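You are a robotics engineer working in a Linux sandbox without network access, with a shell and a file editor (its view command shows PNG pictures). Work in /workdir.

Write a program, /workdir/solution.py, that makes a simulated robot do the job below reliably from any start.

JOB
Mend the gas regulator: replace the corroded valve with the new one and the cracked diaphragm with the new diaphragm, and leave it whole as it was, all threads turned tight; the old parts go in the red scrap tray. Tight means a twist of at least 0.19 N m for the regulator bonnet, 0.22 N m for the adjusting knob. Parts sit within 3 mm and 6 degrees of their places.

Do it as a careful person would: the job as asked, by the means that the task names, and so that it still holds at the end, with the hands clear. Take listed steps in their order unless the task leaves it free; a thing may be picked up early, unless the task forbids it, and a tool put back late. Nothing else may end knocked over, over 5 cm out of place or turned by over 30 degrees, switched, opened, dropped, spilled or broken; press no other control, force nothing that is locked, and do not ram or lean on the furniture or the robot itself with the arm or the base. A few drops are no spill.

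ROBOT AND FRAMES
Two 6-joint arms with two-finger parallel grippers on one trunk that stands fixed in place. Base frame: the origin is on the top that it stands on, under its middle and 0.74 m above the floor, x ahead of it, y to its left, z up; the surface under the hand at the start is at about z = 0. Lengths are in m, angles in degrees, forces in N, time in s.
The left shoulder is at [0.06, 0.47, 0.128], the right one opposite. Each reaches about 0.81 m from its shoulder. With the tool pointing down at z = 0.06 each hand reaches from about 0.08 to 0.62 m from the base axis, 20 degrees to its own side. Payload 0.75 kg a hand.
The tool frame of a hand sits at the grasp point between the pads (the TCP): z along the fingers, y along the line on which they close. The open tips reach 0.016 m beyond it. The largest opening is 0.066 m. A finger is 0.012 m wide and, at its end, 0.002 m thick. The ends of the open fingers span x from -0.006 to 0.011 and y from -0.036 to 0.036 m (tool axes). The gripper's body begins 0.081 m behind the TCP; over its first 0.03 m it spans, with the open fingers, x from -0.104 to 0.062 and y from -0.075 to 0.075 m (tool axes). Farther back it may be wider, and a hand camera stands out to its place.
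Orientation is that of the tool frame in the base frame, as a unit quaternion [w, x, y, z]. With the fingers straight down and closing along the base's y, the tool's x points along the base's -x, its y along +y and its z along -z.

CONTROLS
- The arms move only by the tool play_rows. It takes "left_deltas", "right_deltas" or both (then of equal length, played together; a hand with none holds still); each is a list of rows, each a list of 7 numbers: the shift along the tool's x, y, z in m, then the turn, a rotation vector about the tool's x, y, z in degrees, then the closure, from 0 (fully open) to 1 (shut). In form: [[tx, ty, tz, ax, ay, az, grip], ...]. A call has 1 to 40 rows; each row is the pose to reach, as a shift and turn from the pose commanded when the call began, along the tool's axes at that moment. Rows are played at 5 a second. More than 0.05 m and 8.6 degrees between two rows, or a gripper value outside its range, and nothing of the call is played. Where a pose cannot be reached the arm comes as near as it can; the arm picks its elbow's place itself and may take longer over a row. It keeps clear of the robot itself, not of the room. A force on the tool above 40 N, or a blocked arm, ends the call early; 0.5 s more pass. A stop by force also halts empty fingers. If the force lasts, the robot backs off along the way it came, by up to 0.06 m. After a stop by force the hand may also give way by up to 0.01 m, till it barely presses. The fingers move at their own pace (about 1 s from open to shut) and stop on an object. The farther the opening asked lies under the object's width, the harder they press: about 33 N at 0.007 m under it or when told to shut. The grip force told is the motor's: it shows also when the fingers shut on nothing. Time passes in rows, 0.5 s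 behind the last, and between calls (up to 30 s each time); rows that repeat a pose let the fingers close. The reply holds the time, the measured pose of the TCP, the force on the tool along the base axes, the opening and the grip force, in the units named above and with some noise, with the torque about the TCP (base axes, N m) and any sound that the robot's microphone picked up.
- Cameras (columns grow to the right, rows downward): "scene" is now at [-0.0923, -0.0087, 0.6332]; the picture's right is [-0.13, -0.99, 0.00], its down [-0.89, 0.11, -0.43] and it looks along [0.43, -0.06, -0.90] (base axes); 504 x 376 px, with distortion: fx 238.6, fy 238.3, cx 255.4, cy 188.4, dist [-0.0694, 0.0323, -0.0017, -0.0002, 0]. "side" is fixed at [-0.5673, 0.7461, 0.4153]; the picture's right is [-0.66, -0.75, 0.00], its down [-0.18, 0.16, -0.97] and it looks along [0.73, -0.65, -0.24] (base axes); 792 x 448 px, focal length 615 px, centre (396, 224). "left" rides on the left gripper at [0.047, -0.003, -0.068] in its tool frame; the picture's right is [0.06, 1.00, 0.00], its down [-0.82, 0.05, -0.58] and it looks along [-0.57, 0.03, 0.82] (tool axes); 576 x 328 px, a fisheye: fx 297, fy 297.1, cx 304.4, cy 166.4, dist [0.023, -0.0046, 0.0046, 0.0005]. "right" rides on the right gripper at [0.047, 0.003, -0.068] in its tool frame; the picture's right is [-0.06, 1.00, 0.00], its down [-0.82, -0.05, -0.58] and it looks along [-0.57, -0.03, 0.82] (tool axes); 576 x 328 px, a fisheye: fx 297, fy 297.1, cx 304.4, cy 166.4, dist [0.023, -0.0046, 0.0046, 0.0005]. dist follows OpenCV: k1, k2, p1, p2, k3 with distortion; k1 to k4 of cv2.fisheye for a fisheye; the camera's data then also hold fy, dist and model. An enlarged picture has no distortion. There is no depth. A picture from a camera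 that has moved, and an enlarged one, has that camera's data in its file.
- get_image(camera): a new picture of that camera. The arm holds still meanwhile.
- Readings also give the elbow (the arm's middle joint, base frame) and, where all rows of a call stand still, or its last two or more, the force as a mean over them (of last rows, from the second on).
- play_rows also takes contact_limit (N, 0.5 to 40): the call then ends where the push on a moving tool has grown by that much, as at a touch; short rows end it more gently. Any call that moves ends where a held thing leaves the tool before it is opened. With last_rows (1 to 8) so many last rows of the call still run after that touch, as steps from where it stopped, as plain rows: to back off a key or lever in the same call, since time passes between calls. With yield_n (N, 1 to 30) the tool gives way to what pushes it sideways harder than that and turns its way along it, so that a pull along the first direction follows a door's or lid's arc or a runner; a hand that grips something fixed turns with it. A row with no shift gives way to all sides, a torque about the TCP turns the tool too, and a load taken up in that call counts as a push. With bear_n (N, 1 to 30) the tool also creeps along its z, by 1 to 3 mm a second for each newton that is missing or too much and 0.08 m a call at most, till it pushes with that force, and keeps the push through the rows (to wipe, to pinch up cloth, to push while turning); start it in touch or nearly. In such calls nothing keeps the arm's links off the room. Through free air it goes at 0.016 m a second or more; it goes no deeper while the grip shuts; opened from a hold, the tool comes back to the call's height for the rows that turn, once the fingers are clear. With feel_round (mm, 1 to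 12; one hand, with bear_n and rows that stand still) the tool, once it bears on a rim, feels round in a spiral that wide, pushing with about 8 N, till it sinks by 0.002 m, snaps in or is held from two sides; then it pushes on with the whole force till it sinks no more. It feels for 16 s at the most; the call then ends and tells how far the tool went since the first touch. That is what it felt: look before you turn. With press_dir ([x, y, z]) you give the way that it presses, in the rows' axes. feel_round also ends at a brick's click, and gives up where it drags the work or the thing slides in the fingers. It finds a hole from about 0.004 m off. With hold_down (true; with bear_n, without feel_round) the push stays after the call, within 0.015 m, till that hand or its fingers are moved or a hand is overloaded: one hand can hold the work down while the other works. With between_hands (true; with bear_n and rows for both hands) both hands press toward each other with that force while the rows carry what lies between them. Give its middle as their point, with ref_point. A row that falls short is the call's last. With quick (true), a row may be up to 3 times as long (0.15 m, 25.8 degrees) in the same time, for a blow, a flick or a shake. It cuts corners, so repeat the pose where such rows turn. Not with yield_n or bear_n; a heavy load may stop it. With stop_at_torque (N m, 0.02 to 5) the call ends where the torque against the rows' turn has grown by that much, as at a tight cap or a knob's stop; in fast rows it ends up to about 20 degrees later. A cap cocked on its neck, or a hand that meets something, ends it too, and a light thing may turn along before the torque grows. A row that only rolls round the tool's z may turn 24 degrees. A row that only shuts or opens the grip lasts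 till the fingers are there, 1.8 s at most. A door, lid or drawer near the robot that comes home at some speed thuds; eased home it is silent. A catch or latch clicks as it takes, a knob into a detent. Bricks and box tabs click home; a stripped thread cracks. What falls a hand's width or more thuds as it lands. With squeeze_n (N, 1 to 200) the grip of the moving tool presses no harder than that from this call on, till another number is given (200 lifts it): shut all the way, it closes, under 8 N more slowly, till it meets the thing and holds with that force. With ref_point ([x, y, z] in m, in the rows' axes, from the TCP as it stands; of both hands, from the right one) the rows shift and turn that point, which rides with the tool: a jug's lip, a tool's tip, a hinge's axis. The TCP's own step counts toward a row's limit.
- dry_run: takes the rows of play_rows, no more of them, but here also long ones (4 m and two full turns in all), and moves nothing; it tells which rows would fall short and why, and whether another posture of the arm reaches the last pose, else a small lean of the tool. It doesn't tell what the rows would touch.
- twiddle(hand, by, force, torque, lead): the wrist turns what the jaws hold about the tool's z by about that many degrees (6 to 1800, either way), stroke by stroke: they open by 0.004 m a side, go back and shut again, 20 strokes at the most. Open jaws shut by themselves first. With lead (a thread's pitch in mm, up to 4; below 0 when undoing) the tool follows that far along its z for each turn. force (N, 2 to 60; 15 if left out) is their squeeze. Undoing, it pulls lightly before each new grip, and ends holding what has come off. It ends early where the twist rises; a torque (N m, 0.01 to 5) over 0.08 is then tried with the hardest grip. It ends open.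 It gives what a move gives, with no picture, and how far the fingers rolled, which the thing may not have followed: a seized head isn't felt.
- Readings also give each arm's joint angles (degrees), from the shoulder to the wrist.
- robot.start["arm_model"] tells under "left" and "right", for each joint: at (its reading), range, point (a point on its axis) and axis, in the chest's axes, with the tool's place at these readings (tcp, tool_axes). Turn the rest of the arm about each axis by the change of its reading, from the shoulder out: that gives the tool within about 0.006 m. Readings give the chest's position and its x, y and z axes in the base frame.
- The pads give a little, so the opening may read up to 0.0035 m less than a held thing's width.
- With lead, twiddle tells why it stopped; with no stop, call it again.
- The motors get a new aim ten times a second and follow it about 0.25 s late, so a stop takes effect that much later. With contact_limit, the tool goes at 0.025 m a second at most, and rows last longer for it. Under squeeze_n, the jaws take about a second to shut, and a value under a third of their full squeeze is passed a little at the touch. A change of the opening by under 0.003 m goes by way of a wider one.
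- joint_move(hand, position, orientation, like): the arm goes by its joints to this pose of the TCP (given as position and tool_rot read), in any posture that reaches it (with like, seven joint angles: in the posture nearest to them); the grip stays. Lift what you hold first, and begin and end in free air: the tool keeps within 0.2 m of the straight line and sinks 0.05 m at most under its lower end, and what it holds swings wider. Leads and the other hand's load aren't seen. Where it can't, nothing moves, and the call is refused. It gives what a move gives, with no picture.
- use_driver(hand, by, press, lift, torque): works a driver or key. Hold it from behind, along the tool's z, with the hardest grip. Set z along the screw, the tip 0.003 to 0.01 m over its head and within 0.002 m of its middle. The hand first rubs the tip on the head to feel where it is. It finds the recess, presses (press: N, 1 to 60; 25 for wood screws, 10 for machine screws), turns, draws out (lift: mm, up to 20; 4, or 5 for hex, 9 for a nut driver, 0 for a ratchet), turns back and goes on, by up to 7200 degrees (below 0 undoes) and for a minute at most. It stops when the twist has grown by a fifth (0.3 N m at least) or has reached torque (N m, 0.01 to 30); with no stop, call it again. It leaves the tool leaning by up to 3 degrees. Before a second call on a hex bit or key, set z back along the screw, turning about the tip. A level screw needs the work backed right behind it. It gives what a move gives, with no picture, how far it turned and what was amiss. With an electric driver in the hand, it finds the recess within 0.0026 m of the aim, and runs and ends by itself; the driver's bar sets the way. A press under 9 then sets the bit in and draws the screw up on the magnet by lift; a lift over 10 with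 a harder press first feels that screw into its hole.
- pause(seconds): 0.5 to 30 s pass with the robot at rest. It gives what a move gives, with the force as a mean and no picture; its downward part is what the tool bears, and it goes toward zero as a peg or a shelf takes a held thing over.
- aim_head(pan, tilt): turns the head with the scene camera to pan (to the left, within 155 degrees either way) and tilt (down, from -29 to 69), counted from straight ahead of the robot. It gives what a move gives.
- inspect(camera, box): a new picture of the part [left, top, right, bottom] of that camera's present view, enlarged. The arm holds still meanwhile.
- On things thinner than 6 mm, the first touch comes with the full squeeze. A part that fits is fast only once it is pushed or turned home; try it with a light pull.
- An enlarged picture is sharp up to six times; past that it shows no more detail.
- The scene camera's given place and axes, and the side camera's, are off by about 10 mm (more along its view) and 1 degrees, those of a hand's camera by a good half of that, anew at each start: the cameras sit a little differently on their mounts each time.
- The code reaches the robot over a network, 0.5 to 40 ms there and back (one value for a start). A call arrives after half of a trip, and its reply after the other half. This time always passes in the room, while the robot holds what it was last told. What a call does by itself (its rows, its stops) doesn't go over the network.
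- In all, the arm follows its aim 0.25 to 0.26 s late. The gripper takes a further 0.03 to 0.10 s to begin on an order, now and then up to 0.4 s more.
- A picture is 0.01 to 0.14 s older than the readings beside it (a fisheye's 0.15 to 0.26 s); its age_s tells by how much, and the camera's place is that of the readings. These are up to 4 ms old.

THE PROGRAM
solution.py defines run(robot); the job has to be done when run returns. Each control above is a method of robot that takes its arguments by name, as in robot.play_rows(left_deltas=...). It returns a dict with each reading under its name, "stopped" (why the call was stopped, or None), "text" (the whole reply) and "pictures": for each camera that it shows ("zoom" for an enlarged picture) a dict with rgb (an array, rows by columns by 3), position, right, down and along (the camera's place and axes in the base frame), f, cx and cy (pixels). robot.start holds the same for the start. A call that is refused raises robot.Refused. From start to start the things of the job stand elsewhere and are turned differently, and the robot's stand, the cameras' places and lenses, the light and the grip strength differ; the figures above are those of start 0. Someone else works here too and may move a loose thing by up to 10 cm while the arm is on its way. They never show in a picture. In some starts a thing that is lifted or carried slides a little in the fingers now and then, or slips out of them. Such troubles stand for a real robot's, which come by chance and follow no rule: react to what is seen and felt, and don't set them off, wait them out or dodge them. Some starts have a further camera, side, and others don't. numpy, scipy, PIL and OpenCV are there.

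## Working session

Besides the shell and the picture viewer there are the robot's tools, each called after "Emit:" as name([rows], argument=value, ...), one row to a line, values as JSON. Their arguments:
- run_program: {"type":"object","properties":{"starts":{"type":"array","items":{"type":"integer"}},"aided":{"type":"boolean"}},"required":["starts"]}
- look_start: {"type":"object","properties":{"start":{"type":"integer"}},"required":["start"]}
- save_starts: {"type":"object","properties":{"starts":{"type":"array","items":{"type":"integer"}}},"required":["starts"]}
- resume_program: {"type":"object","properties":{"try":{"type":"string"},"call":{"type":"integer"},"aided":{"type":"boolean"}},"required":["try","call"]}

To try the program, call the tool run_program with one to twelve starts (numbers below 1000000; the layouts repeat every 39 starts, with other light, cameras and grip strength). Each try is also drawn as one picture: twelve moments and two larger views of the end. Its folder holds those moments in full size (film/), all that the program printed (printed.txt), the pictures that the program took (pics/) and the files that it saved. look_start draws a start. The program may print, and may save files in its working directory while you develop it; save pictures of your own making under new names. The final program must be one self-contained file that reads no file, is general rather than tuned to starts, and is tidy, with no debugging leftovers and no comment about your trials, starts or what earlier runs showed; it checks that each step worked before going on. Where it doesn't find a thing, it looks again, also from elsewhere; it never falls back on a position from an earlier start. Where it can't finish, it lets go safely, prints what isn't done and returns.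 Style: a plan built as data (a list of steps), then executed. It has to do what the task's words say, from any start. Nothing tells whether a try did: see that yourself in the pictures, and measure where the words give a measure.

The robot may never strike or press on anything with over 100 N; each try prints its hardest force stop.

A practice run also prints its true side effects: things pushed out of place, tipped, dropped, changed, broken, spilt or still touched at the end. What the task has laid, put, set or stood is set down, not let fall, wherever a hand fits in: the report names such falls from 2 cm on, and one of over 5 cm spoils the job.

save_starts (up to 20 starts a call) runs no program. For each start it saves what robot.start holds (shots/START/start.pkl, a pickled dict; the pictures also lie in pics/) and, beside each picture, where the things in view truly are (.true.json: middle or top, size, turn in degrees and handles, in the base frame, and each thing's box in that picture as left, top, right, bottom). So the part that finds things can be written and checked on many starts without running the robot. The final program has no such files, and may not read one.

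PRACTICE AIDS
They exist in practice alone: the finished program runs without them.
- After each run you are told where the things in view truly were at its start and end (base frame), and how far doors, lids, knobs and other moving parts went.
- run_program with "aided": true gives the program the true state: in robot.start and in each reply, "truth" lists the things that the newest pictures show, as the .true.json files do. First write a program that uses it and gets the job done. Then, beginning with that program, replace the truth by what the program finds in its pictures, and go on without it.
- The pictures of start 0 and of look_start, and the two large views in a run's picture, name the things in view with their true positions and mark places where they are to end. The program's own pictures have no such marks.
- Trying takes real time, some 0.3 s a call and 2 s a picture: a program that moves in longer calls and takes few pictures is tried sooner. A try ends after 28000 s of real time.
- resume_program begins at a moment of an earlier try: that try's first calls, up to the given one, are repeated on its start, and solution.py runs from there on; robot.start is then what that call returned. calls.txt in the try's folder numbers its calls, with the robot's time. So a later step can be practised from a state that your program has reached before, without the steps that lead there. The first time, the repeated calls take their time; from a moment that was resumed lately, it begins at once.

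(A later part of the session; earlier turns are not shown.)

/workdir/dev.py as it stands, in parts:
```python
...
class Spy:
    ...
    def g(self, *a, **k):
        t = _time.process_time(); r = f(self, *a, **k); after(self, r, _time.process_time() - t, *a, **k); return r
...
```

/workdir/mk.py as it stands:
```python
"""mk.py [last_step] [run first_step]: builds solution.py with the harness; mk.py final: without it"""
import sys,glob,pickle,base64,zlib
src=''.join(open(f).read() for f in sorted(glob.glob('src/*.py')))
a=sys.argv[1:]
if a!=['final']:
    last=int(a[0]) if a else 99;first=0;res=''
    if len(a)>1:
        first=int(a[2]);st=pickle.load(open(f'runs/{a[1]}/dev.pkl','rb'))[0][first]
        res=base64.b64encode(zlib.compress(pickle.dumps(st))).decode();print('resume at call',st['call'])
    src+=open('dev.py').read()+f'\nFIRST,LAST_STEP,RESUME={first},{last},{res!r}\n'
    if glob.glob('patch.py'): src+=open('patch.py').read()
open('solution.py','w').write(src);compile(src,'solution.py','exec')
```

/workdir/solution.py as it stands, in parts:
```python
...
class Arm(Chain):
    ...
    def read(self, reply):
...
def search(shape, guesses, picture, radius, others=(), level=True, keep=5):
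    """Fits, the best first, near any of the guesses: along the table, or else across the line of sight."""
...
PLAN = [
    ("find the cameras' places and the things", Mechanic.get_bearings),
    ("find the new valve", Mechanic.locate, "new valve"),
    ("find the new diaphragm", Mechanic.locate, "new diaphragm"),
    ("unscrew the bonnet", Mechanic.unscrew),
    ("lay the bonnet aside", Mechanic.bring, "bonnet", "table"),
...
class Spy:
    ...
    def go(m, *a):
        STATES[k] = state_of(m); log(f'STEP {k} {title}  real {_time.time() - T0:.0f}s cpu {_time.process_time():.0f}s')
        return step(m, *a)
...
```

```bash
cd /workdir && rm -f patch.py && python3 mk.py final && wc solution.py && python3 - <<'E'
import ast,re,collections
s=open('solution.py').read();t=ast.parse(s)
names=collections.Counter(re.findall(r'[A-Za-z_]\w*',s))
defs=[]
for n in ast.walk(t):
    if isinstance(n,(ast.FunctionDef,ast.ClassDef)): defs.append(n.name)
    if isinstance(n,ast.Name) and isinstance(n.ctx,ast.Store): defs.append(n.id)
    if isinstance(n,ast.Attribute) and isinstance(n.ctx,ast.Store): defs.append(n.attr)
    if isinstance(n,ast.alias): defs.append((n.asname or n.name).split('.')[0])
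    if isinstance(n,ast.arg): defs.append(n.arg)
print('used once:',sorted({d for d in defs if names[d]<2}))
print([l for l in s.splitlines() if re.search(r'truth|open\(|pickle|debug|TODO|start \d|\brun \d|print',l)])
print(max(map(len,s.splitlines())))
E
head -12 solution.py; cp solution.py final_v2.py; rm -rf src_v2; cp -r src src_v2
```

```text
 1826 11181 92403 solution.py
used once: ['__lt__']
['        print(f"{mishap}; trying again")', '            print(f"Stopped: {reason}. Not done: {\', \'.join(title for title, *_ in PLAN[done:])}.")']
137
import math
from contextlib import suppress
from dataclasses import dataclass, replace
from functools import cached_property
from itertools import combinations, pairwise

import cv2
import numpy as np
from scipy import ndimage
from scipy.optimize import least_squares
from scipy.spatial.distance import cdist
from scipy.spatial.transform import Rotation
```

```bash
cd /workdir && python3 - <<'E'
p='src/a_base.py';s=open(p).read()
s='''"""Mends a gas regulator with two arms.

The cameras and arms are first calibrated on the grain of the table. Then the regulator is taken apart, the old valve
and diaphragm go into the tray, and it is put together again with the new ones. Each part is measured in pictures
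before it is gripped, in the fingers and after it is let go. The steps are listed in PLAN, at the end.
"""
'''+s
open(p,'w').write(s)
E
python3 mk.py final; cp solution.py final_v2.py; rm -rf src_v2; cp -r src src_v2; head -8 solution.py
```

```text
"""Mends a gas regulator with two arms.

The cameras and arms are first calibrated on the grain of the table. Then the regulator is taken apart, the old valve
and diaphragm go into the tray, and it is put together again with the new ones. Each part is measured in pictures
before it is gripped, in the fingers and after it is let go. The steps are listed in PLAN, at the end.
"""
import math
from contextlib import suppress
```

Emit:
run_program(starts=[30,31,32,33,34,35,36,37,38,120], aided=false)

```text
start 30: the program ran to its end; ended at 1255 s after 813 calls; force stops 0; side effects: none; picture: runs/032_start30/film.png
truly, at the start (base frame, m): regulator body middle [0.212, -0.004, 0.036], turned -119.0 degrees; new valve middle [0.28, 0.324, 0.02], turned -104.0 degrees; new diaphragm middle [0.384, 0.109, 0.01], turned -71.0 degrees; regulator bonnet middle [0.206, 0.0, 0.093], turned -119.0 degrees; adjusting knob middle [0.206, 0.0, 0.133], turned -119.0 degrees; scrap tray top [0.439, -0.233, 0.004], turned -91.0 degrees; service board middle [0.369, 0.27, 0.005], turned -85.0 degrees; red scrap tray middle [0.439, -0.233, 0.014], turned -91.0 degrees; regulator leaflet middle [0.645, 0.011, 0.133], turned -91.0 degrees
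truly, at the end (base frame, m): regulator body middle [0.212, -0.004, 0.036], turned -119.0 degrees; new valve middle [0.205, 0.0, 0.069], turned -149.0 degrees; new diaphragm middle [0.206, 0.0, 0.076], turned -89.0 degrees; regulator bonnet middle [0.206, 0.0, 0.093], turned 57.0 degrees; adjusting knob middle [0.206, 0.0, 0.133], turned 57.0 degrees; corroded valve middle [0.413, -0.267, 0.015], turned -160.0 degrees; cracked diaphragm middle [0.439, -0.192, 0.014], turned -137.0 degrees; scrap tray top [0.439, -0.233, 0.004], turned -91.0 degrees; red towel middle [0.377, 0.57, 0.02], its own corners [[0.338, 0.565, 0.001], [0.299, 0.5, 0.022], [0.326, 0.526, 0.032], [0.407, 0.693, 0.001]], 25% lying open; service board middle [0.369, 0.27, 0.005], turned -85.0 degrees; red scrap tray middle [0.439, -0.233, 0.014], turned -91.0 degrees; bent rod middle [0.324, 0.732, 0.022], turned -88.0 degrees; clamp strap middle [0.203, 0.739, 0.016], turned 2.0 degrees; blue t-shirt middle [0.635, 0.624, 0.044], its own corners (two of the hem, then the upper outer ends) [[0.626, 0.718, 0.005], [0.654, 0.613, 0.002], [0.506, 0.704, 0.012], [0.695, 0.693, 0.001]], the middle of its top edge [0.604, 0.513, 0.004], 12% lying open; wing nut middle [0.126, 0.739, 0.019], turned -50.0 degrees

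start 31: the program ran to its end; ended at 1112 s after 749 calls; force stops 0; side effects: none; picture: runs/032_start31/film.png
truly, at the start (base frame, m): regulator body middle [0.385, 0.012, 0.036], turned -97.0 degrees; new valve middle [0.379, 0.263, 0.02], turned -121.0 degrees; new diaphragm middle [0.165, 0.233, 0.01], turned 48.0 degrees; regulator bonnet middle [0.378, 0.013, 0.093], turned -97.0 degrees; adjusting knob middle [0.378, 0.013, 0.133], turned -97.0 degrees; scrap tray top [0.372, -0.221, 0.004], turned -78.0 degrees; service board middle [0.392, 0.264, 0.005], turned -91.0 degrees; red scrap tray middle [0.372, -0.221, 0.014], turned -78.0 degrees; regulator leaflet middle [0.639, 0.011, 0.133], turned -90.0 degrees; red towel middle [0.377, 0.57, 0.02], its own corners [[0.339, 0.565, 0.001], [0.299, 0.5, 0.022], [0.326, 0.526, 0.032], [0.407, 0.692, 0.001]], 25% lying open
truly, at the end (base frame, m): regulator body middle [0.385, 0.012, 0.036], turned -97.0 degrees; new valve middle [0.377, 0.013, 0.069], turned -145.0 degrees; new diaphragm middle [0.378, 0.013, 0.076], turned 141.0 degrees; regulator bonnet middle [0.378, 0.013, 0.093], turned 97.0 degrees; adjusting knob middle [0.378, 0.013, 0.133], turned 97.0 degrees; corroded valve middle [0.402, -0.249, 0.015], turned -104.0 degrees; cracked diaphragm middle [0.385, -0.176, 0.014], turned -117.0 degrees; scrap tray top [0.372, -0.221, 0.004], turned -78.0 degrees; red towel middle [0.377, 0.57, 0.02], its own corners [[0.339, 0.565, 0.001], [0.299, 0.5, 0.022], [0.326, 0.526, 0.032], [0.407, 0.692, 0.001]], 25% lying open; service board middle [0.392, 0.264, 0.005], turned -91.0 degrees; red scrap tray middle [0.372, -0.221, 0.014], turned -78.0 degrees; bent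 rod middle [0.325, 0.732, 0.022], turned -88.0 degrees; clamp strap middle [0.203, 0.739, 0.016], turned 2.0 degrees; blue t-shirt middle [0.636, 0.623, 0.044], its own corners (two of the hem, then the upper outer ends) [[0.626, 0.718, 0.005], [0.654, 0.613, 0.002], [0.506, 0.703, 0.012], [0.695, 0.693, 0.001]], the middle of its top edge [0.604, 0.513, 0.004], 12% lying open; wing nut middle [0.126, 0.739, 0.019], turned -50.0 degrees

start 32: the program ran to its end; ended at 1146 s after 759 calls; force stops 0; side effects: none; picture: runs/032_start32/film.png
truly, at the start (base frame, m): regulator body middle [0.203, 0.016, 0.036], turned -77.0 degrees; new valve middle [0.251, 0.187, 0.02], turned 135.0 degrees; new diaphragm middle [0.282, 0.25, 0.019], turned -138.0 degrees; regulator bonnet middle [0.196, 0.014, 0.093], turned -77.0 degrees; adjusting knob middle [0.196, 0.014, 0.133], turned -77.0 degrees; scrap tray top [0.303, -0.279, 0.004], turned -60.0 degrees; regulator leaflet middle [0.532, 0.027, 0.133], turned -89.0 degrees; red scrap tray middle [0.303, -0.279, 0.014], turned -60.0 degrees; service board middle [0.275, 0.255, 0.005], turned -85.0 degrees
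truly, at the end (base frame, m): regulator body middle [0.203, 0.016, 0.036], turned -77.0 degrees; new valve middle [0.196, 0.014, 0.069], turned 129.0 degrees; new diaphragm middle [0.196, 0.013, 0.076], turned -170.0 degrees; regulator bonnet middle [0.196, 0.014, 0.093], turned 89.0 degrees; adjusting knob middle [0.196, 0.014, 0.133], turned 89.0 degrees; corroded valve middle [0.291, -0.311, 0.015], turned -116.0 degrees; cracked diaphragm middle [0.288, -0.266, 0.014], turned -112.0 degrees; scrap tray top [0.303, -0.279, 0.004], turned -60.0 degrees; red towel middle [0.277, 0.57, 0.02], its own corners [[0.239, 0.565, 0.001], [0.199, 0.5, 0.022], [0.226, 0.526, 0.032], [0.307, 0.692, 0.001]], 25% lying open; red scrap tray middle [0.303, -0.279, 0.014], turned -60.0 degrees; service board middle [0.275, 0.255, 0.005], turned -85.0 degrees; blue t-shirt middle [0.536, 0.623, 0.044], its own corners (two of the hem, then the upper outer ends) [[0.526, 0.718, 0.005], [0.554, 0.613, 0.002], [0.406, 0.703, 0.012], [0.595, 0.693, 0.001]], the middle of its top edge [0.504, 0.513, 0.004], 12% lying open
the cracked diaphragm is not where it was; trying again

start 33: the program ran to its end; ended at 1062 s after 718 calls; force stops 0; side effects: none; picture: runs/032_start33/film.png
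truly, at the start (base frame, m): regulator body middle [0.181, -0.037, 0.036], turned -55.0 degrees; new valve middle [0.253, 0.246, 0.02], turned 98.0 degrees; new diaphragm middle [0.275, 0.16, 0.019], turned -8.0 degrees; regulator bonnet middle [0.175, -0.041, 0.093], turned -55.0 degrees; adjusting knob middle [0.175, -0.041, 0.133], turned -55.0 degrees; scrap tray top [0.331, -0.272, 0.004], turned -103.0 degrees; red scrap tray middle [0.331, -0.272, 0.014], turned -103.0 degrees; regulator leaflet middle [0.544, 0.005, 0.133], turned -91.0 degrees; service board middle [0.269, 0.259, 0.005], turned -82.0 degrees
truly, at the end (base frame, m): regulator body middle [0.181, -0.037, 0.036], turned -55.0 degrees; new valve middle [0.175, -0.041, 0.069], turned 66.0 degrees; new diaphragm middle [0.175, -0.041, 0.076], turned -24.0 degrees; regulator bonnet middle [0.175, -0.041, 0.093], turned 93.0 degrees; adjusting knob middle [0.175, -0.041, 0.133], turned 93.0 degrees; corroded valve middle [0.351, -0.3, 0.015], turned -113.0 degrees; cracked diaphragm middle [0.316, -0.238, 0.014], turned -99.0 degrees; scrap tray top [0.331, -0.272, 0.004], turned -103.0 degrees; red towel middle [0.277, 0.57, 0.02], its own corners [[0.239, 0.565, 0.001], [0.199, 0.5, 0.022], [0.226, 0.526, 0.032], [0.307, 0.692, 0.001]], 25% lying open; red scrap tray middle [0.331, -0.272, 0.014], turned -103.0 degrees; service board middle [0.269, 0.259, 0.005], turned -82.0 degrees; blue t-shirt middle [0.536, 0.623, 0.044], its own corners (two of the hem, then the upper outer ends) [[0.526, 0.718, 0.005], [0.554, 0.613, 0.002], [0.406, 0.703, 0.012], [0.595, 0.693, 0.001]], the middle of its top edge [0.504, 0.513, 0.004], 12% lying open

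start 34: the program ran to its end; ended at 1114 s after 775 calls; force stops 0; side effects: none; picture: runs/032_start34/film.png
truly, at the start (base frame, m): regulator body middle [0.319, -0.039, 0.036], turned -119.0 degrees; new valve middle [0.18, 0.05, 0.011], turned -102.0 degrees; new diaphragm middle [0.208, 0.15, 0.019], turned 167.0 degrees; regulator bonnet middle [0.312, -0.035, 0.093], turned -119.0 degrees; adjusting knob middle [0.312, -0.035, 0.133], turned -119.0 degrees; scrap tray top [0.26, -0.292, 0.004], turned -94.0 degrees; regulator leaflet middle [0.547, 0.033, 0.133], turned -91.0 degrees; red scrap tray middle [0.26, -0.292, 0.014], turned -94.0 degrees; service board middle [0.258, 0.246, 0.005], turned -74.0 degrees
truly, at the end (base frame, m): regulator body middle [0.319, -0.039, 0.036], turned -119.0 degrees; new valve middle [0.312, -0.035, 0.069], turned -117.0 degrees; new diaphragm middle [0.312, -0.036, 0.076], turned 177.0 degrees; regulator bonnet middle [0.312, -0.035, 0.093], turned -9.0 degrees; adjusting knob middle [0.312, -0.035, 0.133], turned -9.0 degrees; corroded valve middle [0.28, -0.338, 0.015], turned 171.0 degrees; cracked diaphragm middle [0.284, -0.263, 0.014], turned -139.0 degrees; scrap tray top [0.26, -0.292, 0.004], turned -94.0 degrees; red towel middle [0.277, 0.57, 0.02], its own corners [[0.238, 0.565, 0.001], [0.199, 0.5, 0.022], [0.226, 0.526, 0.032], [0.307, 0.693, 0.001]], 25% lying open; red scrap tray middle [0.26, -0.292, 0.014], turned -94.0 degrees; service board middle [0.258, 0.246, 0.005], turned -74.0 degrees; blue t-shirt middle [0.535, 0.624, 0.044], its own corners (two of the hem, then the upper outer ends) [[0.526, 0.718, 0.005], [0.554, 0.613, 0.002], [0.406, 0.704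, 0.012], [0.595, 0.693, 0.001]], the middle of its top edge [0.504, 0.513, 0.004], 12% lying open

start 35: the program ran to its end; ended at 1041 s after 718 calls; force stops 0; side effects: none; picture: runs/032_start35/film.png
truly, at the start (base frame, m): regulator body middle [0.192, -0.038, 0.036], turned -112.0 degrees; new valve middle [0.332, 0.133, 0.011], turned 169.0 degrees; new diaphragm middle [0.186, 0.287, 0.019], turned -116.0 degrees; regulator bonnet middle [0.185, -0.035, 0.093], turned -112.0 degrees; adjusting knob middle [0.185, -0.035, 0.133], turned -112.0 degrees; scrap tray top [0.336, -0.295, 0.004], turned -85.0 degrees; red scrap tray middle [0.336, -0.295, 0.014], turned -85.0 degrees; service board middle [0.311, 0.282, 0.005], turned -92.0 degrees; regulator leaflet middle [0.573, -0.037, 0.133], turned -86.0 degrees
truly, at the end (base frame, m): regulator body middle [0.192, -0.038, 0.036], turned -112.0 degrees; new valve middle [0.185, -0.035, 0.069], turned -147.0 degrees; new diaphragm middle [0.184, -0.035, 0.076], turned -63.0 degrees; regulator bonnet middle [0.185, -0.035, 0.093], turned 31.0 degrees; adjusting knob middle [0.185, -0.035, 0.133], turned 31.0 degrees; corroded valve middle [0.363, -0.314, 0.015], turned -138.0 degrees; cracked diaphragm middle [0.309, -0.267, 0.014], turned -143.0 degrees; scrap tray top [0.336, -0.295, 0.004], turned -85.0 degrees; red scrap tray middle [0.336, -0.295, 0.014], turned -85.0 degrees; red towel middle [0.327, 0.57, 0.02], its own corners [[0.288, 0.565, 0.001], [0.249, 0.5, 0.022], [0.276, 0.526, 0.032], [0.357, 0.693, 0.001]], 25% lying open; service board middle [0.311, 0.282, 0.005], turned -92.0 degrees; bent rod middle [0.274, 0.732, 0.022], turned -88.0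 degrees; blue t-shirt middle [0.585, 0.624, 0.044], its own corners (two of the hem, then the upper outer ends) [[0.576, 0.718, 0.005], [0.604, 0.613, 0.002], [0.456, 0.704, 0.012], [0.645, 0.693, 0.001]], the middle of its top edge [0.554, 0.513, 0.004], 12% lying open; clamp strap middle [0.153, 0.739, 0.016], turned 2.0 degrees

start 36: the program ran to its end; ended at 1069 s after 737 calls; force stops 0; side effects: none; picture: runs/032_start36/film.png
truly, at the start (base frame, m): regulator body middle [0.276, -0.03, 0.036], turned -84.0 degrees; new valve middle [0.19, 0.137, 0.011], turned -32.0 degrees; new diaphragm middle [0.446, 0.18, 0.019], turned -160.0 degrees; regulator bonnet middle [0.269, -0.03, 0.093], turned -84.0 degrees; adjusting knob middle [0.269, -0.03, 0.133], turned -84.0 degrees; scrap tray top [0.354, -0.24, 0.004], turned -84.0 degrees; service board middle [0.37, 0.256, 0.005], turned -76.0 degrees; red scrap tray middle [0.354, -0.24, 0.014], turned -84.0 degrees; regulator leaflet middle [0.637, -0.023, 0.133], turned -90.0 degrees
truly, at the end (base frame, m): regulator body middle [0.276, -0.03, 0.036], turned -84.0 degrees; new valve middle [0.269, -0.03, 0.069], turned -12.0 degrees; new diaphragm middle [0.268, -0.03, 0.076], turned 165.0 degrees; regulator bonnet middle [0.269, -0.03, 0.093], turned 83.0 degrees; adjusting knob middle [0.269, -0.03, 0.133], turned 83.0 degrees; corroded valve middle [0.38, -0.258, 0.015], turned -107.0 degrees; cracked diaphragm middle [0.328, -0.212, 0.014], turned -104.0 degrees; scrap tray top [0.354, -0.24, 0.004], turned -84.0 degrees; red towel middle [0.377, 0.57, 0.02], its own corners [[0.338, 0.565, 0.001], [0.299, 0.5, 0.022], [0.326, 0.526, 0.032], [0.407, 0.693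, 0.001]], 25% lying open; service board middle [0.37, 0.256, 0.005], turned -76.0 degrees; red scrap tray middle [0.354, -0.24, 0.014], turned -84.0 degrees; bent rod middle [0.324, 0.732, 0.022], turned -88.0 degrees; blue t-shirt middle [0.635, 0.624, 0.044], its own corners (two of the hem, then the upper outer ends) [[0.626, 0.718, 0.005], [0.654, 0.613, 0.002], [0.506, 0.704, 0.012], [0.695, 0.693, 0.001]], the middle of its top edge [0.604, 0.513, 0.004], 12% lying open
the new valve is not where it was; trying again

start 37: the program ran to its end; ended at 1144 s after 799 calls; force stops 0; side effects: none; picture: runs/032_start37/film.png
truly, at the start (base frame, m): regulator body middle [0.301, -0.035, 0.036], turned -24.0 degrees; new valve middle [0.25, 0.329, 0.02], turned 179.0 degrees; new diaphragm middle [0.247, 0.147, 0.019], turned -10.0 degrees; regulator bonnet middle [0.298, -0.042, 0.093], turned -24.0 degrees; adjusting knob middle [0.298, -0.042, 0.133], turned -24.0 degrees; scrap tray top [0.424, -0.267, 0.004], turned -114.0 degrees; service board middle [0.329, 0.247, 0.005], turned -87.0 degrees; red scrap tray middle [0.424, -0.267, 0.014], turned -114.0 degrees; regulator leaflet middle [0.629, 0.055, 0.133], turned -92.0 degrees
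truly, at the end (base frame, m): regulator body middle [0.301, -0.035, 0.036], turned -24.0 degrees; new valve middle [0.298, -0.042, 0.069], turned 14.0 degrees; new diaphragm middle [0.298, -0.042, 0.076], turned -9.0 degrees; regulator bonnet middle [0.298, -0.042, 0.093], turned 141.0 degrees; adjusting knob middle [0.298, -0.042, 0.133], turned 141.0 degrees; corroded valve middle [0.438, -0.297, 0.015], turned -80.0 degrees; cracked diaphragm middle [0.417, -0.23, 0.014], turned -42.0 degrees; scrap tray top [0.424, -0.267, 0.004], turned -114.0 degrees; red towel middle [0.377, 0.57, 0.02], its own corners [[0.339, 0.565, 0.001], [0.299, 0.5, 0.022], [0.326, 0.526, 0.032], [0.407, 0.692, 0.001]], 25% lying open; red scrap tray middle [0.424, -0.267, 0.014], turned -114.0 degrees; service board middle [0.329, 0.247, 0.005], turned -87.0 degrees; bent rod middle [0.325, 0.732, 0.022], turned -88.0 degrees; clamp strap middle [0.203, 0.739, 0.016], turned 2.0 degrees; blue t-shirt middle [0.636, 0.623, 0.044], its own corners (two of the hem, then the upper outer ends) [[0.626, 0.718, 0.005], [0.654, 0.613, 0.002], [0.506, 0.703, 0.012], [0.695, 0.693, 0.001]], the middle of its top edge [0.604, 0.513, 0.004], 12% lying open
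the new valve does not go into its seat; trying again

start 38: the program ran to its end; ended at 1146 s after 814 calls; force stops 0; side effects: none; picture: runs/032_start38/film.png
truly, at the start (base frame, m): regulator body middle [0.344, -0.034, 0.036], turned -40.0 degrees; new valve middle [0.178, 0.305, 0.011], turned -172.0 degrees; new diaphragm middle [0.157, 0.131, 0.01], turned -75.0 degrees; regulator bonnet middle [0.339, -0.039, 0.093], turned -40.0 degrees; adjusting knob middle [0.339, -0.039, 0.133], turned -40.0 degrees; scrap tray top [0.398, -0.281, 0.004], turned -53.0 degrees; red scrap tray middle [0.398, -0.281, 0.014], turned -53.0 degrees; service board middle [0.374, 0.262, 0.005], turned -94.0 degrees; regulator leaflet middle [0.636, -0.066, 0.133], turned -90.0 degrees
truly, at the end (base frame, m): regulator body middle [0.344, -0.034, 0.036], turned -40.0 degrees; new valve middle [0.339, -0.039, 0.069], turned 32.0 degrees; new diaphragm middle [0.338, -0.039, 0.076], turned -52.0 degrees; regulator bonnet middle [0.339, -0.039, 0.093], turned -163.0 degrees; adjusting knob middle [0.339, -0.039, 0.133], turned -163.0 degrees; corroded valve middle [0.419, -0.308, 0.015], turned -69.0 degrees; cracked diaphragm middle [0.374, -0.248, 0.014], turned -76.0 degrees; scrap tray top [0.398, -0.281, 0.004], turned -53.0 degrees; red towel middle [0.377, 0.57, 0.02], its own corners [[0.338, 0.565, 0.001], [0.299, 0.5, 0.022], [0.326, 0.526, 0.032], [0.407, 0.693, 0.001]], 25% lying open; red scrap tray middle [0.398, -0.281, 0.014], turned -53.0 degrees; service board middle [0.374, 0.262, 0.005], turned -94.0 degrees; bent rod middle [0.324, 0.732, 0.022], turned -88.0 degrees; blue t-shirt middle [0.635, 0.624, 0.044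], its own corners (two of the hem, then the upper outer ends) [[0.626, 0.718, 0.005], [0.654, 0.613, 0.002], [0.506, 0.704, 0.012], [0.695, 0.693, 0.001]], the middle of its top edge [0.604, 0.513, 0.004], 12% lying open
the spring does not go into its seat; trying again

start 120: the program ran to its end; ended at 1190 s after 788 calls; force stops 0; side effects: none; picture: runs/032_start120/film.png
truly, at the start (base frame, m): regulator body middle [0.173, -0.018, 0.036], turned -88.0 degrees; new valve middle [0.284, -0.079, 0.011], turned -74.0 degrees; new diaphragm middle [0.091, 0.22, 0.015], turned 102.0 degrees; regulator bonnet middle [0.166, -0.018, 0.093], turned -88.0 degrees; adjusting knob middle [0.166, -0.018, 0.133], turned -88.0 degrees; scrap tray top [0.28, -0.263, 0.004], turned -61.0 degrees; regulator leaflet middle [0.535, 0.066, 0.133], turned -94.0 degrees; service board middle [0.237, 0.25, 0.005], turned -88.0 degrees; red scrap tray middle [0.28, -0.263, 0.014], turned -61.0 degrees
truly, at the end (base frame, m): regulator body middle [0.173, -0.018, 0.036], turned -88.0 degrees; new valve middle [0.165, -0.018, 0.069], turned -63.0 degrees; new diaphragm middle [0.166, -0.018, 0.076], turned 131.0 degrees; regulator bonnet middle [0.166, -0.018, 0.093], turned 80.0 degrees; adjusting knob middle [0.166, -0.018, 0.133], turned 80.0 degrees; corroded valve middle [0.269, -0.294, 0.015], turned -114.0 degrees; cracked diaphragm middle [0.281, -0.227, 0.014], turned -114.0 degrees; scrap tray top [0.28, -0.263, 0.004], turned -61.0 degrees; red towel middle [0.277, 0.57, 0.02], its own corners [[0.238, 0.565, 0.001], [0.199, 0.5, 0.022], [0.226, 0.526, 0.032], [0.307, 0.693, 0.001]], 25% lying open; red scrap tray middle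 [0.28, -0.263, 0.014], turned -61.0 degrees; service board middle [0.237, 0.25, 0.005], turned -88.0 degrees; blue t-shirt middle [0.535, 0.624, 0.044], its own corners (two of the hem, then the upper outer ends) [[0.526, 0.718, 0.005], [0.554, 0.613, 0.002], [0.406, 0.704, 0.012], [0.595, 0.693, 0.001]], the middle of its top edge [0.504, 0.513, 0.004], 12% lying open; bent rod middle [0.224, 0.732, 0.022], turned -88.0 degrees; regulator leaflet middle [0.535, 0.066, 0.133], turned -94.0 degrees
the right arm stopped: stopped in row 2 (right hand): the held thing left the tool; the commanded pose is now the measured one; trying again
the left arm stopped: stopped in row 2 (left hand): the held thing left the tool; the commanded pose is now the measured one; trying again
```

View /workdir/runs/032_start120/film.png

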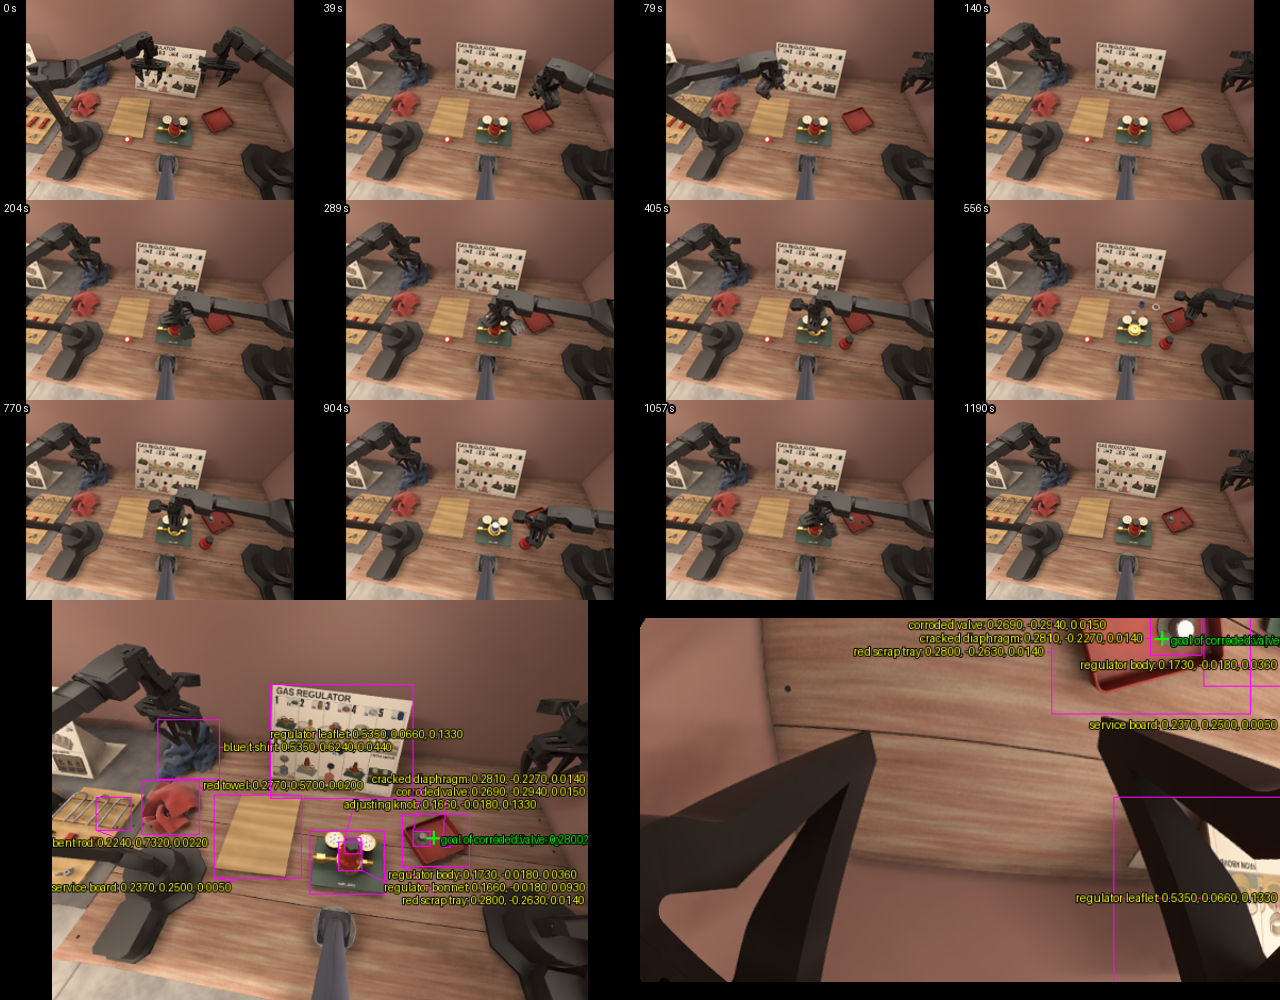

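```bash
cd /workdir; ls runs/032_start120 runs/032_start120/film; ls runs/032_start120/pics | wc -l; cat runs/032_start120/printed.txt; grep -n "left the tool" runs/032_start120/calls.txt | cut -c1-250; head -5 runs/032_start120/calls.txt | cut -c1-250
```

```text
runs/032_start120:
calls.txt
film
film.png
pics
printed.txt
solution.py

runs/032_start120/film:
00_0s.png
01_39s.png
02_79s.png
03_140s.png
04_204s.png
05_289s.png
06_405s.png
07_556s.png
08_770s.png
09_904s.png
10_1057s.png
11_1190s.png
280
the right arm stopped: stopped in row 2 (right hand): the held thing left the tool; the commanded pose is now the measured one; trying again
the left arm stopped: stopped in row 2 (left hand): the held thing left the tool; the commanded pose is now the measured one; trying again
1 1.1 s play_rows
2 4.5 s play_rows
3 5.6 s play_rows
4 9.1 s play_rows
5 9.1 s inspect
```

```bash
cd /workdir && python3 - <<'E'
from PIL import Image, ImageDraw
import glob
S=[30,31,32,33,34,35,36,37,38,120]
ims=[]
for s in S:
    f=sorted(glob.glob(f'runs/032_start{s}/film/*.png'))[-1]
    im=Image.open(f).convert('RGB');w,h=im.size
    im=im.crop((int(.2*w),int(.35*h),int(.95*w),int(.85*h))).resize((520,260),Image.LANCZOS)
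    ImageDraw.Draw(im).text((4,4),str(s),fill='yellow');ims.append(im)
print(w,h)
M=Image.new('RGB',(520*3,260*4))
for k,im in enumerate(ims):M.paste(im,(520*(k%3),260*(k//3)))
M.save('pics/ends032.png')
E
ls runs/032_start30/pics | tail -30; ls runs/032_start30/pics | head -3; cat runs/032_start30/pics/$(ls runs/032_start30/pics | grep json | tail -1)
```

```text
640 400
565_zoom.json
565_zoom.png
589_zoom.json
589_zoom.png
591_zoom.json
591_zoom.png
606_zoom.json
606_zoom.png
620_zoom.json
620_zoom.png
624_zoom.json
624_zoom.png
628_zoom.json
628_zoom.png
664_zoom.json
664_zoom.png
707_zoom.json
707_zoom.png
783_zoom.json
783_zoom.png
845_zoom.json
845_zoom.png
850_zoom.json
850_zoom.png
862_zoom.json
862_zoom.png
865_zoom.json
865_zoom.png
867_zoom.json
867_zoom.png
000_left.json
000_left.png
000_right.json
{"position": [0.4987, -0.3077, 0.1612], "right": [-0.4697, -0.8826, 0.0198], "down": [-0.7513, 0.4114, 0.516], "along": [-0.4636, 0.2274, -0.8564], "f": 895.3, "cx": 285.8, "cy": 285.8, "age_s": 0.244}
```

View /workdir/pics/ends032.png

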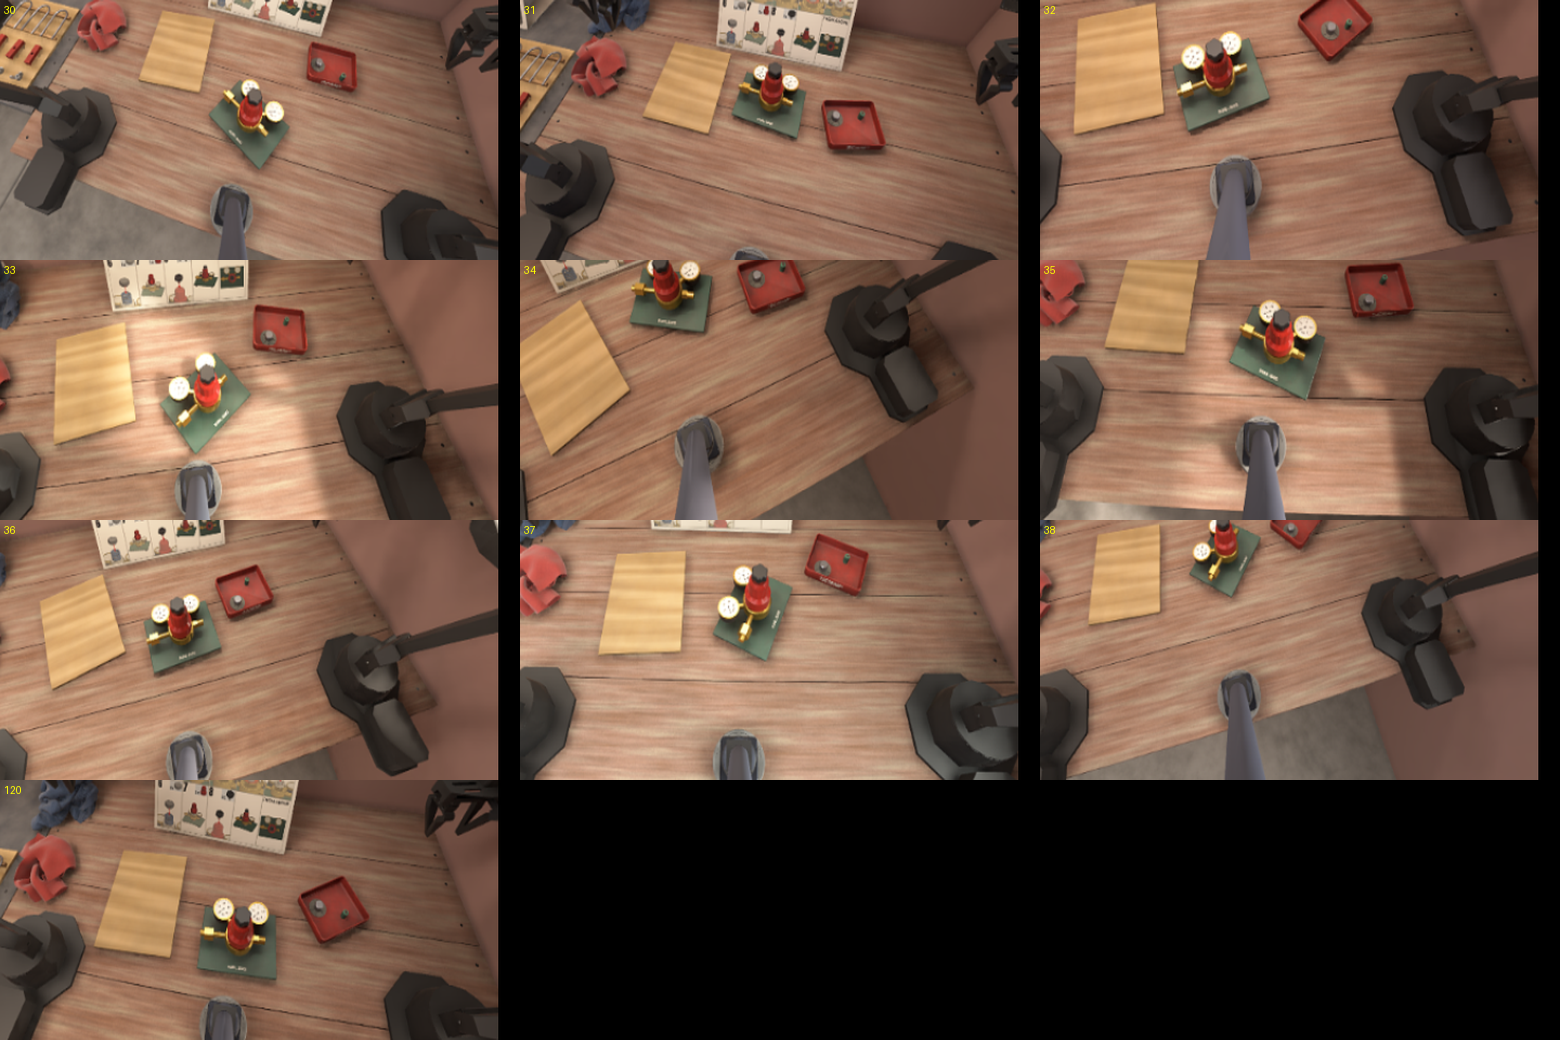

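```bash
cd /workdir && python3 - <<'E'
from PIL import Image, ImageDraw
import glob,numpy as np,os
S=[30,31,32,33,34,35,36,37,38,120]
M=Image.new('RGB',(5*310,4*310))
for k,s in enumerate(S):
    fs=sorted(glob.glob(f'runs/032_start{s}/pics/*_zoom.png'),key=lambda f:int(os.path.basename(f).split('_')[0]))
    got=[]
    for f in fs[::-1][:45]:
        a=np.asarray(Image.open(f).convert('RGB')).astype(float)+3
        if a.shape[0]!=a.shape[1]: continue
        h=a.shape[0];c=a[h//6:5*h//6,h//5:4*h//5]
        blue=((c[...,2]/c[...,0]>1.5)&(c[...,2]/c[...,1]>1.3)&(c[...,2]>40)).mean()
        red=((a[...,0]/a[...,1]>2.0)&(a[...,0]>60))[h//8:h//2,h//3:2*h//3].mean()
        if blue>0.004: got.append((f,blue,red))
    free=[g for g in got if g[2]<0.05][:1]+[g for g in got if g[2]>=0.05][:1]
    for j,(f,b,r) in enumerate(free):
        im=Image.open(f).convert('RGB').resize((310,310),Image.LANCZOS)
        ImageDraw.Draw(im).text((4,4),f'{s} {os.path.basename(f)}',fill='yellow')
        M.paste(im,(310*(k%5),310*(2*(k//5)+j)))
M.save('pics/stack032.png')
E
```

```text
(no output)
```

View /workdir/pics/stack032.png

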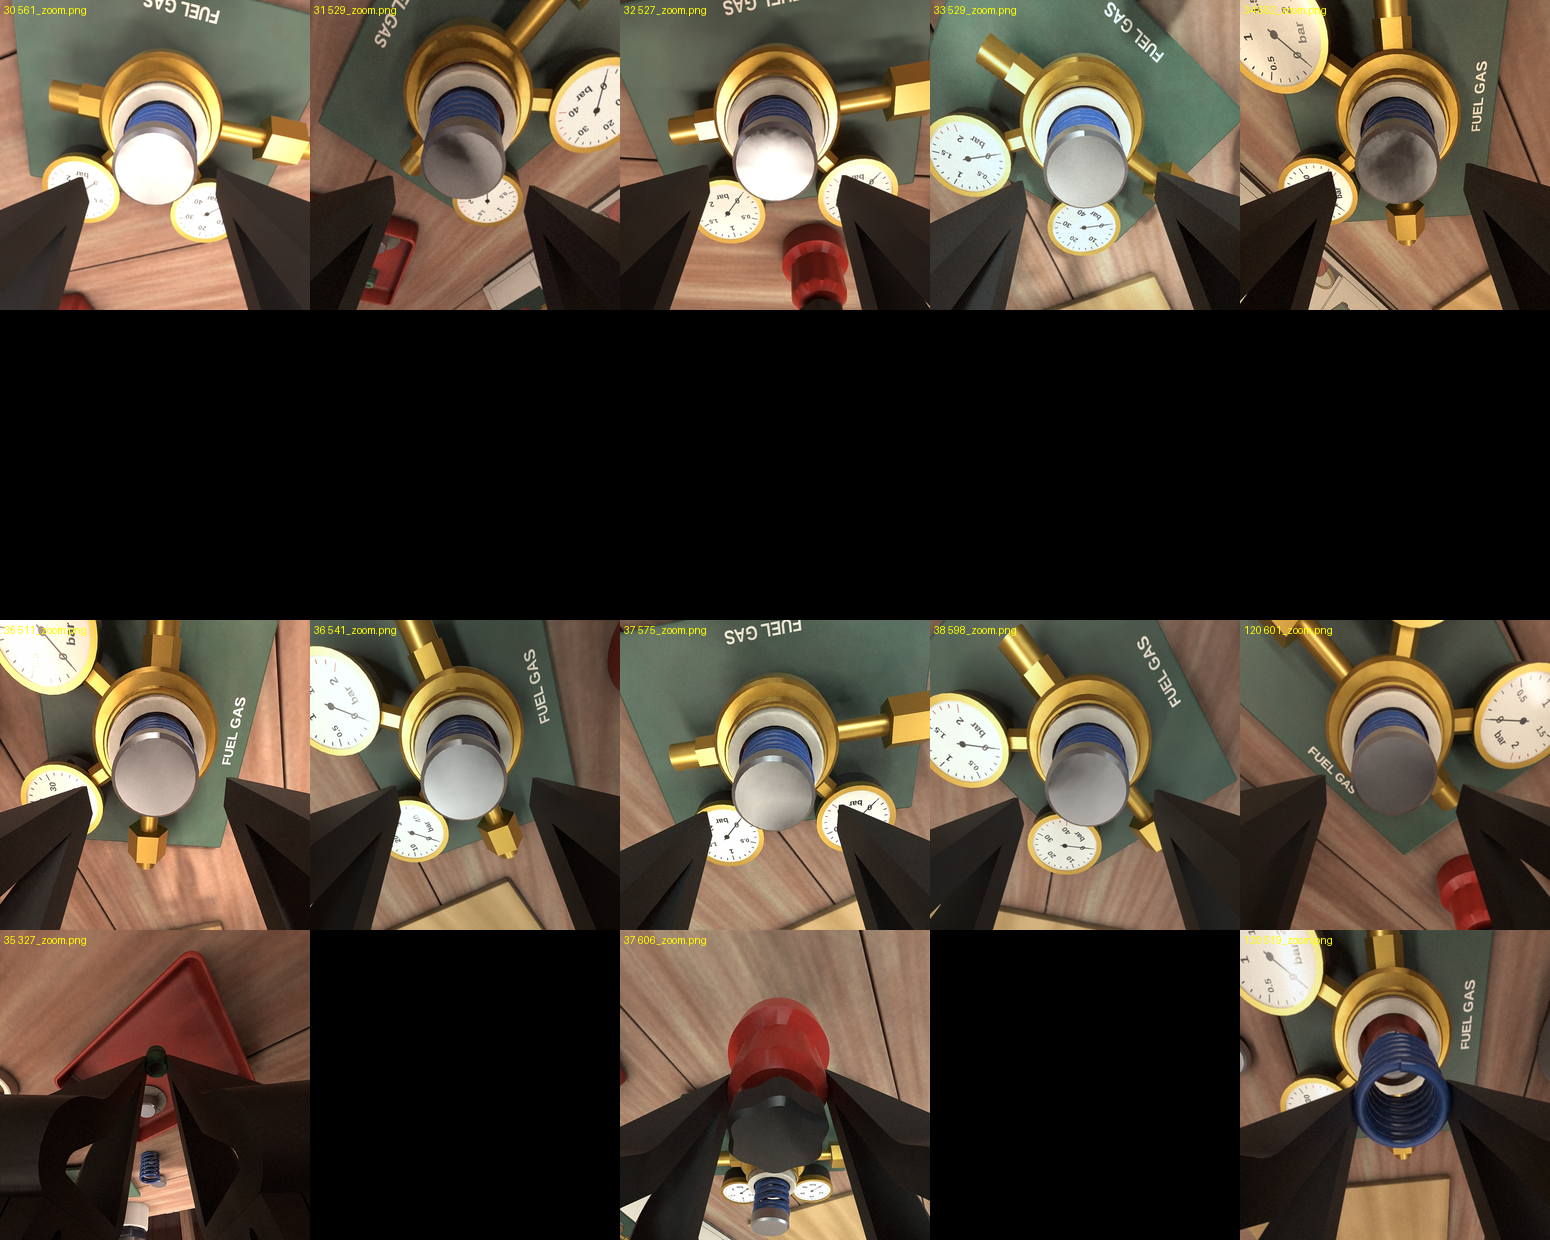

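```bash
cd /workdir && python3 - <<'E'
from PIL import Image, ImageDraw
import glob,os
fs=sorted(glob.glob('runs/032_start120/pics/*_zoom.png'),key=lambda f:int(os.path.basename(f).split('_')[0]))
fs=[f for f in fs if 130<int(os.path.basename(f).split('_')[0])<660]
print(len(fs))
c=12;t=132
M=Image.new('RGB',(c*t,t*((len(fs)+c-1)//c)))
for k,f in enumerate(fs):
    im=Image.open(f).convert('RGB').resize((t,t),Image.LANCZOS)
    ImageDraw.Draw(im).text((3,3),os.path.basename(f)[:3],fill='yellow');M.paste(im,(t*(k%c),t*(k//c)))
M.save('pics/all120.png')
E
```

```text
62
```

View /workdir/pics/all120.png

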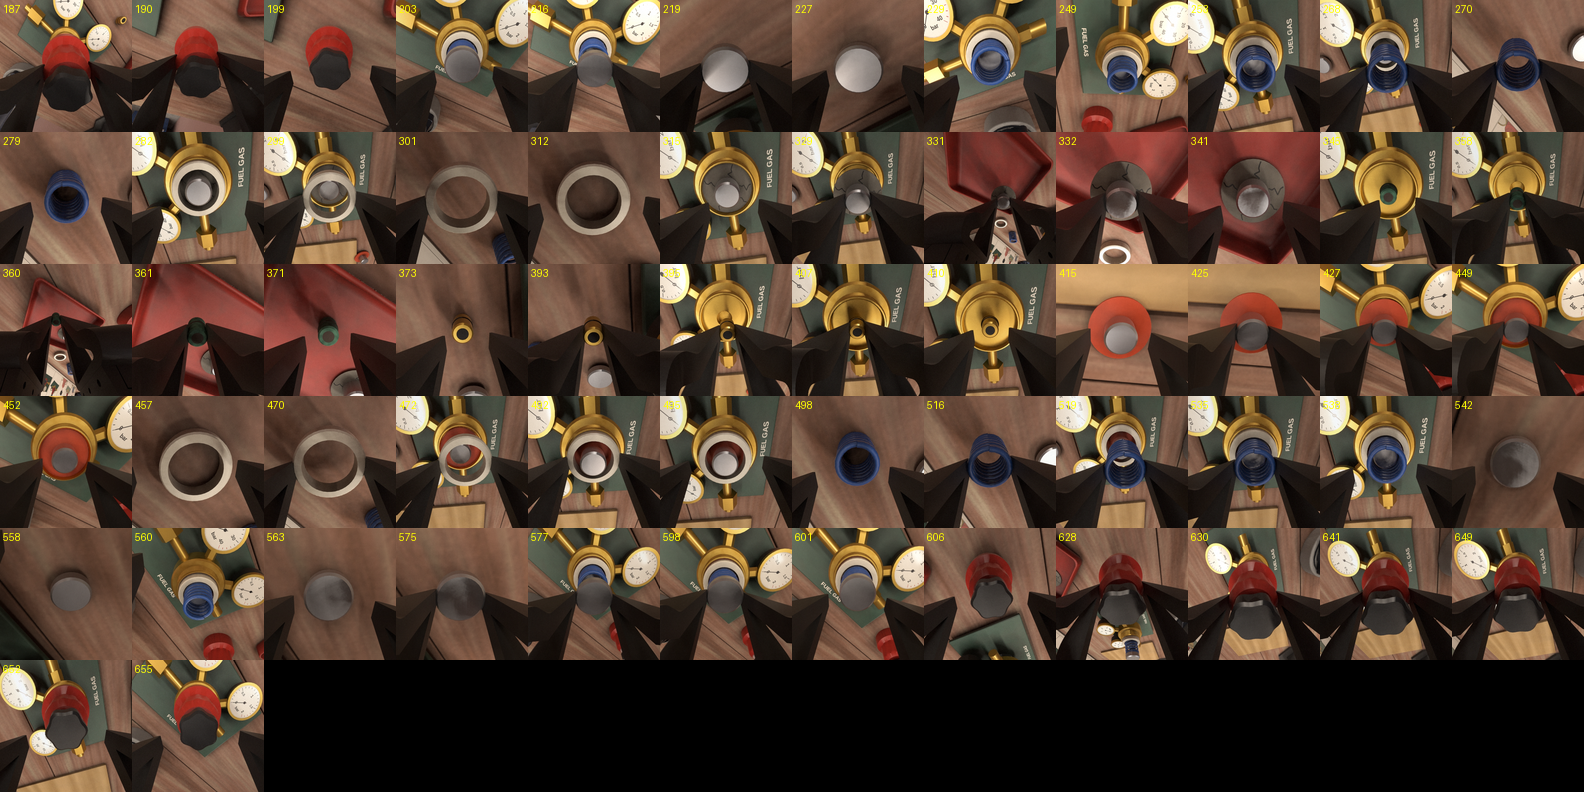

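```bash
cd /workdir && python3 - <<'E'
from PIL import Image, ImageDraw
import glob,os
c=14;t=112;rows=[]
M=Image.new('RGB',(c*t,t*10));k=0
for s,a,b in ((32,255,345),(32,735,900),(36,315,440),(37,325,440),(38,480,580)):
    fs=sorted(glob.glob(f'runs/032_start{s}/pics/*_zoom.png'),key=lambda f:int(os.path.basename(f).split('_')[0]))
    fs=[f for f in fs if a<int(os.path.basename(f).split('_')[0])<b]
    for f in fs[:28]:
        im=Image.open(f).convert('RGB').resize((t,t),Image.LANCZOS)
        ImageDraw.Draw(im).text((3,3),f'{s}:'+os.path.basename(f)[:3],fill='yellow');M.paste(im,(t*(k%c),t*(k//c)));k+=1
    k=(k+c-1)//c*c
M.crop((0,0,c*t,t*(k//c))).save('pics/retry032.png')
E
```

```text
(no output)
```

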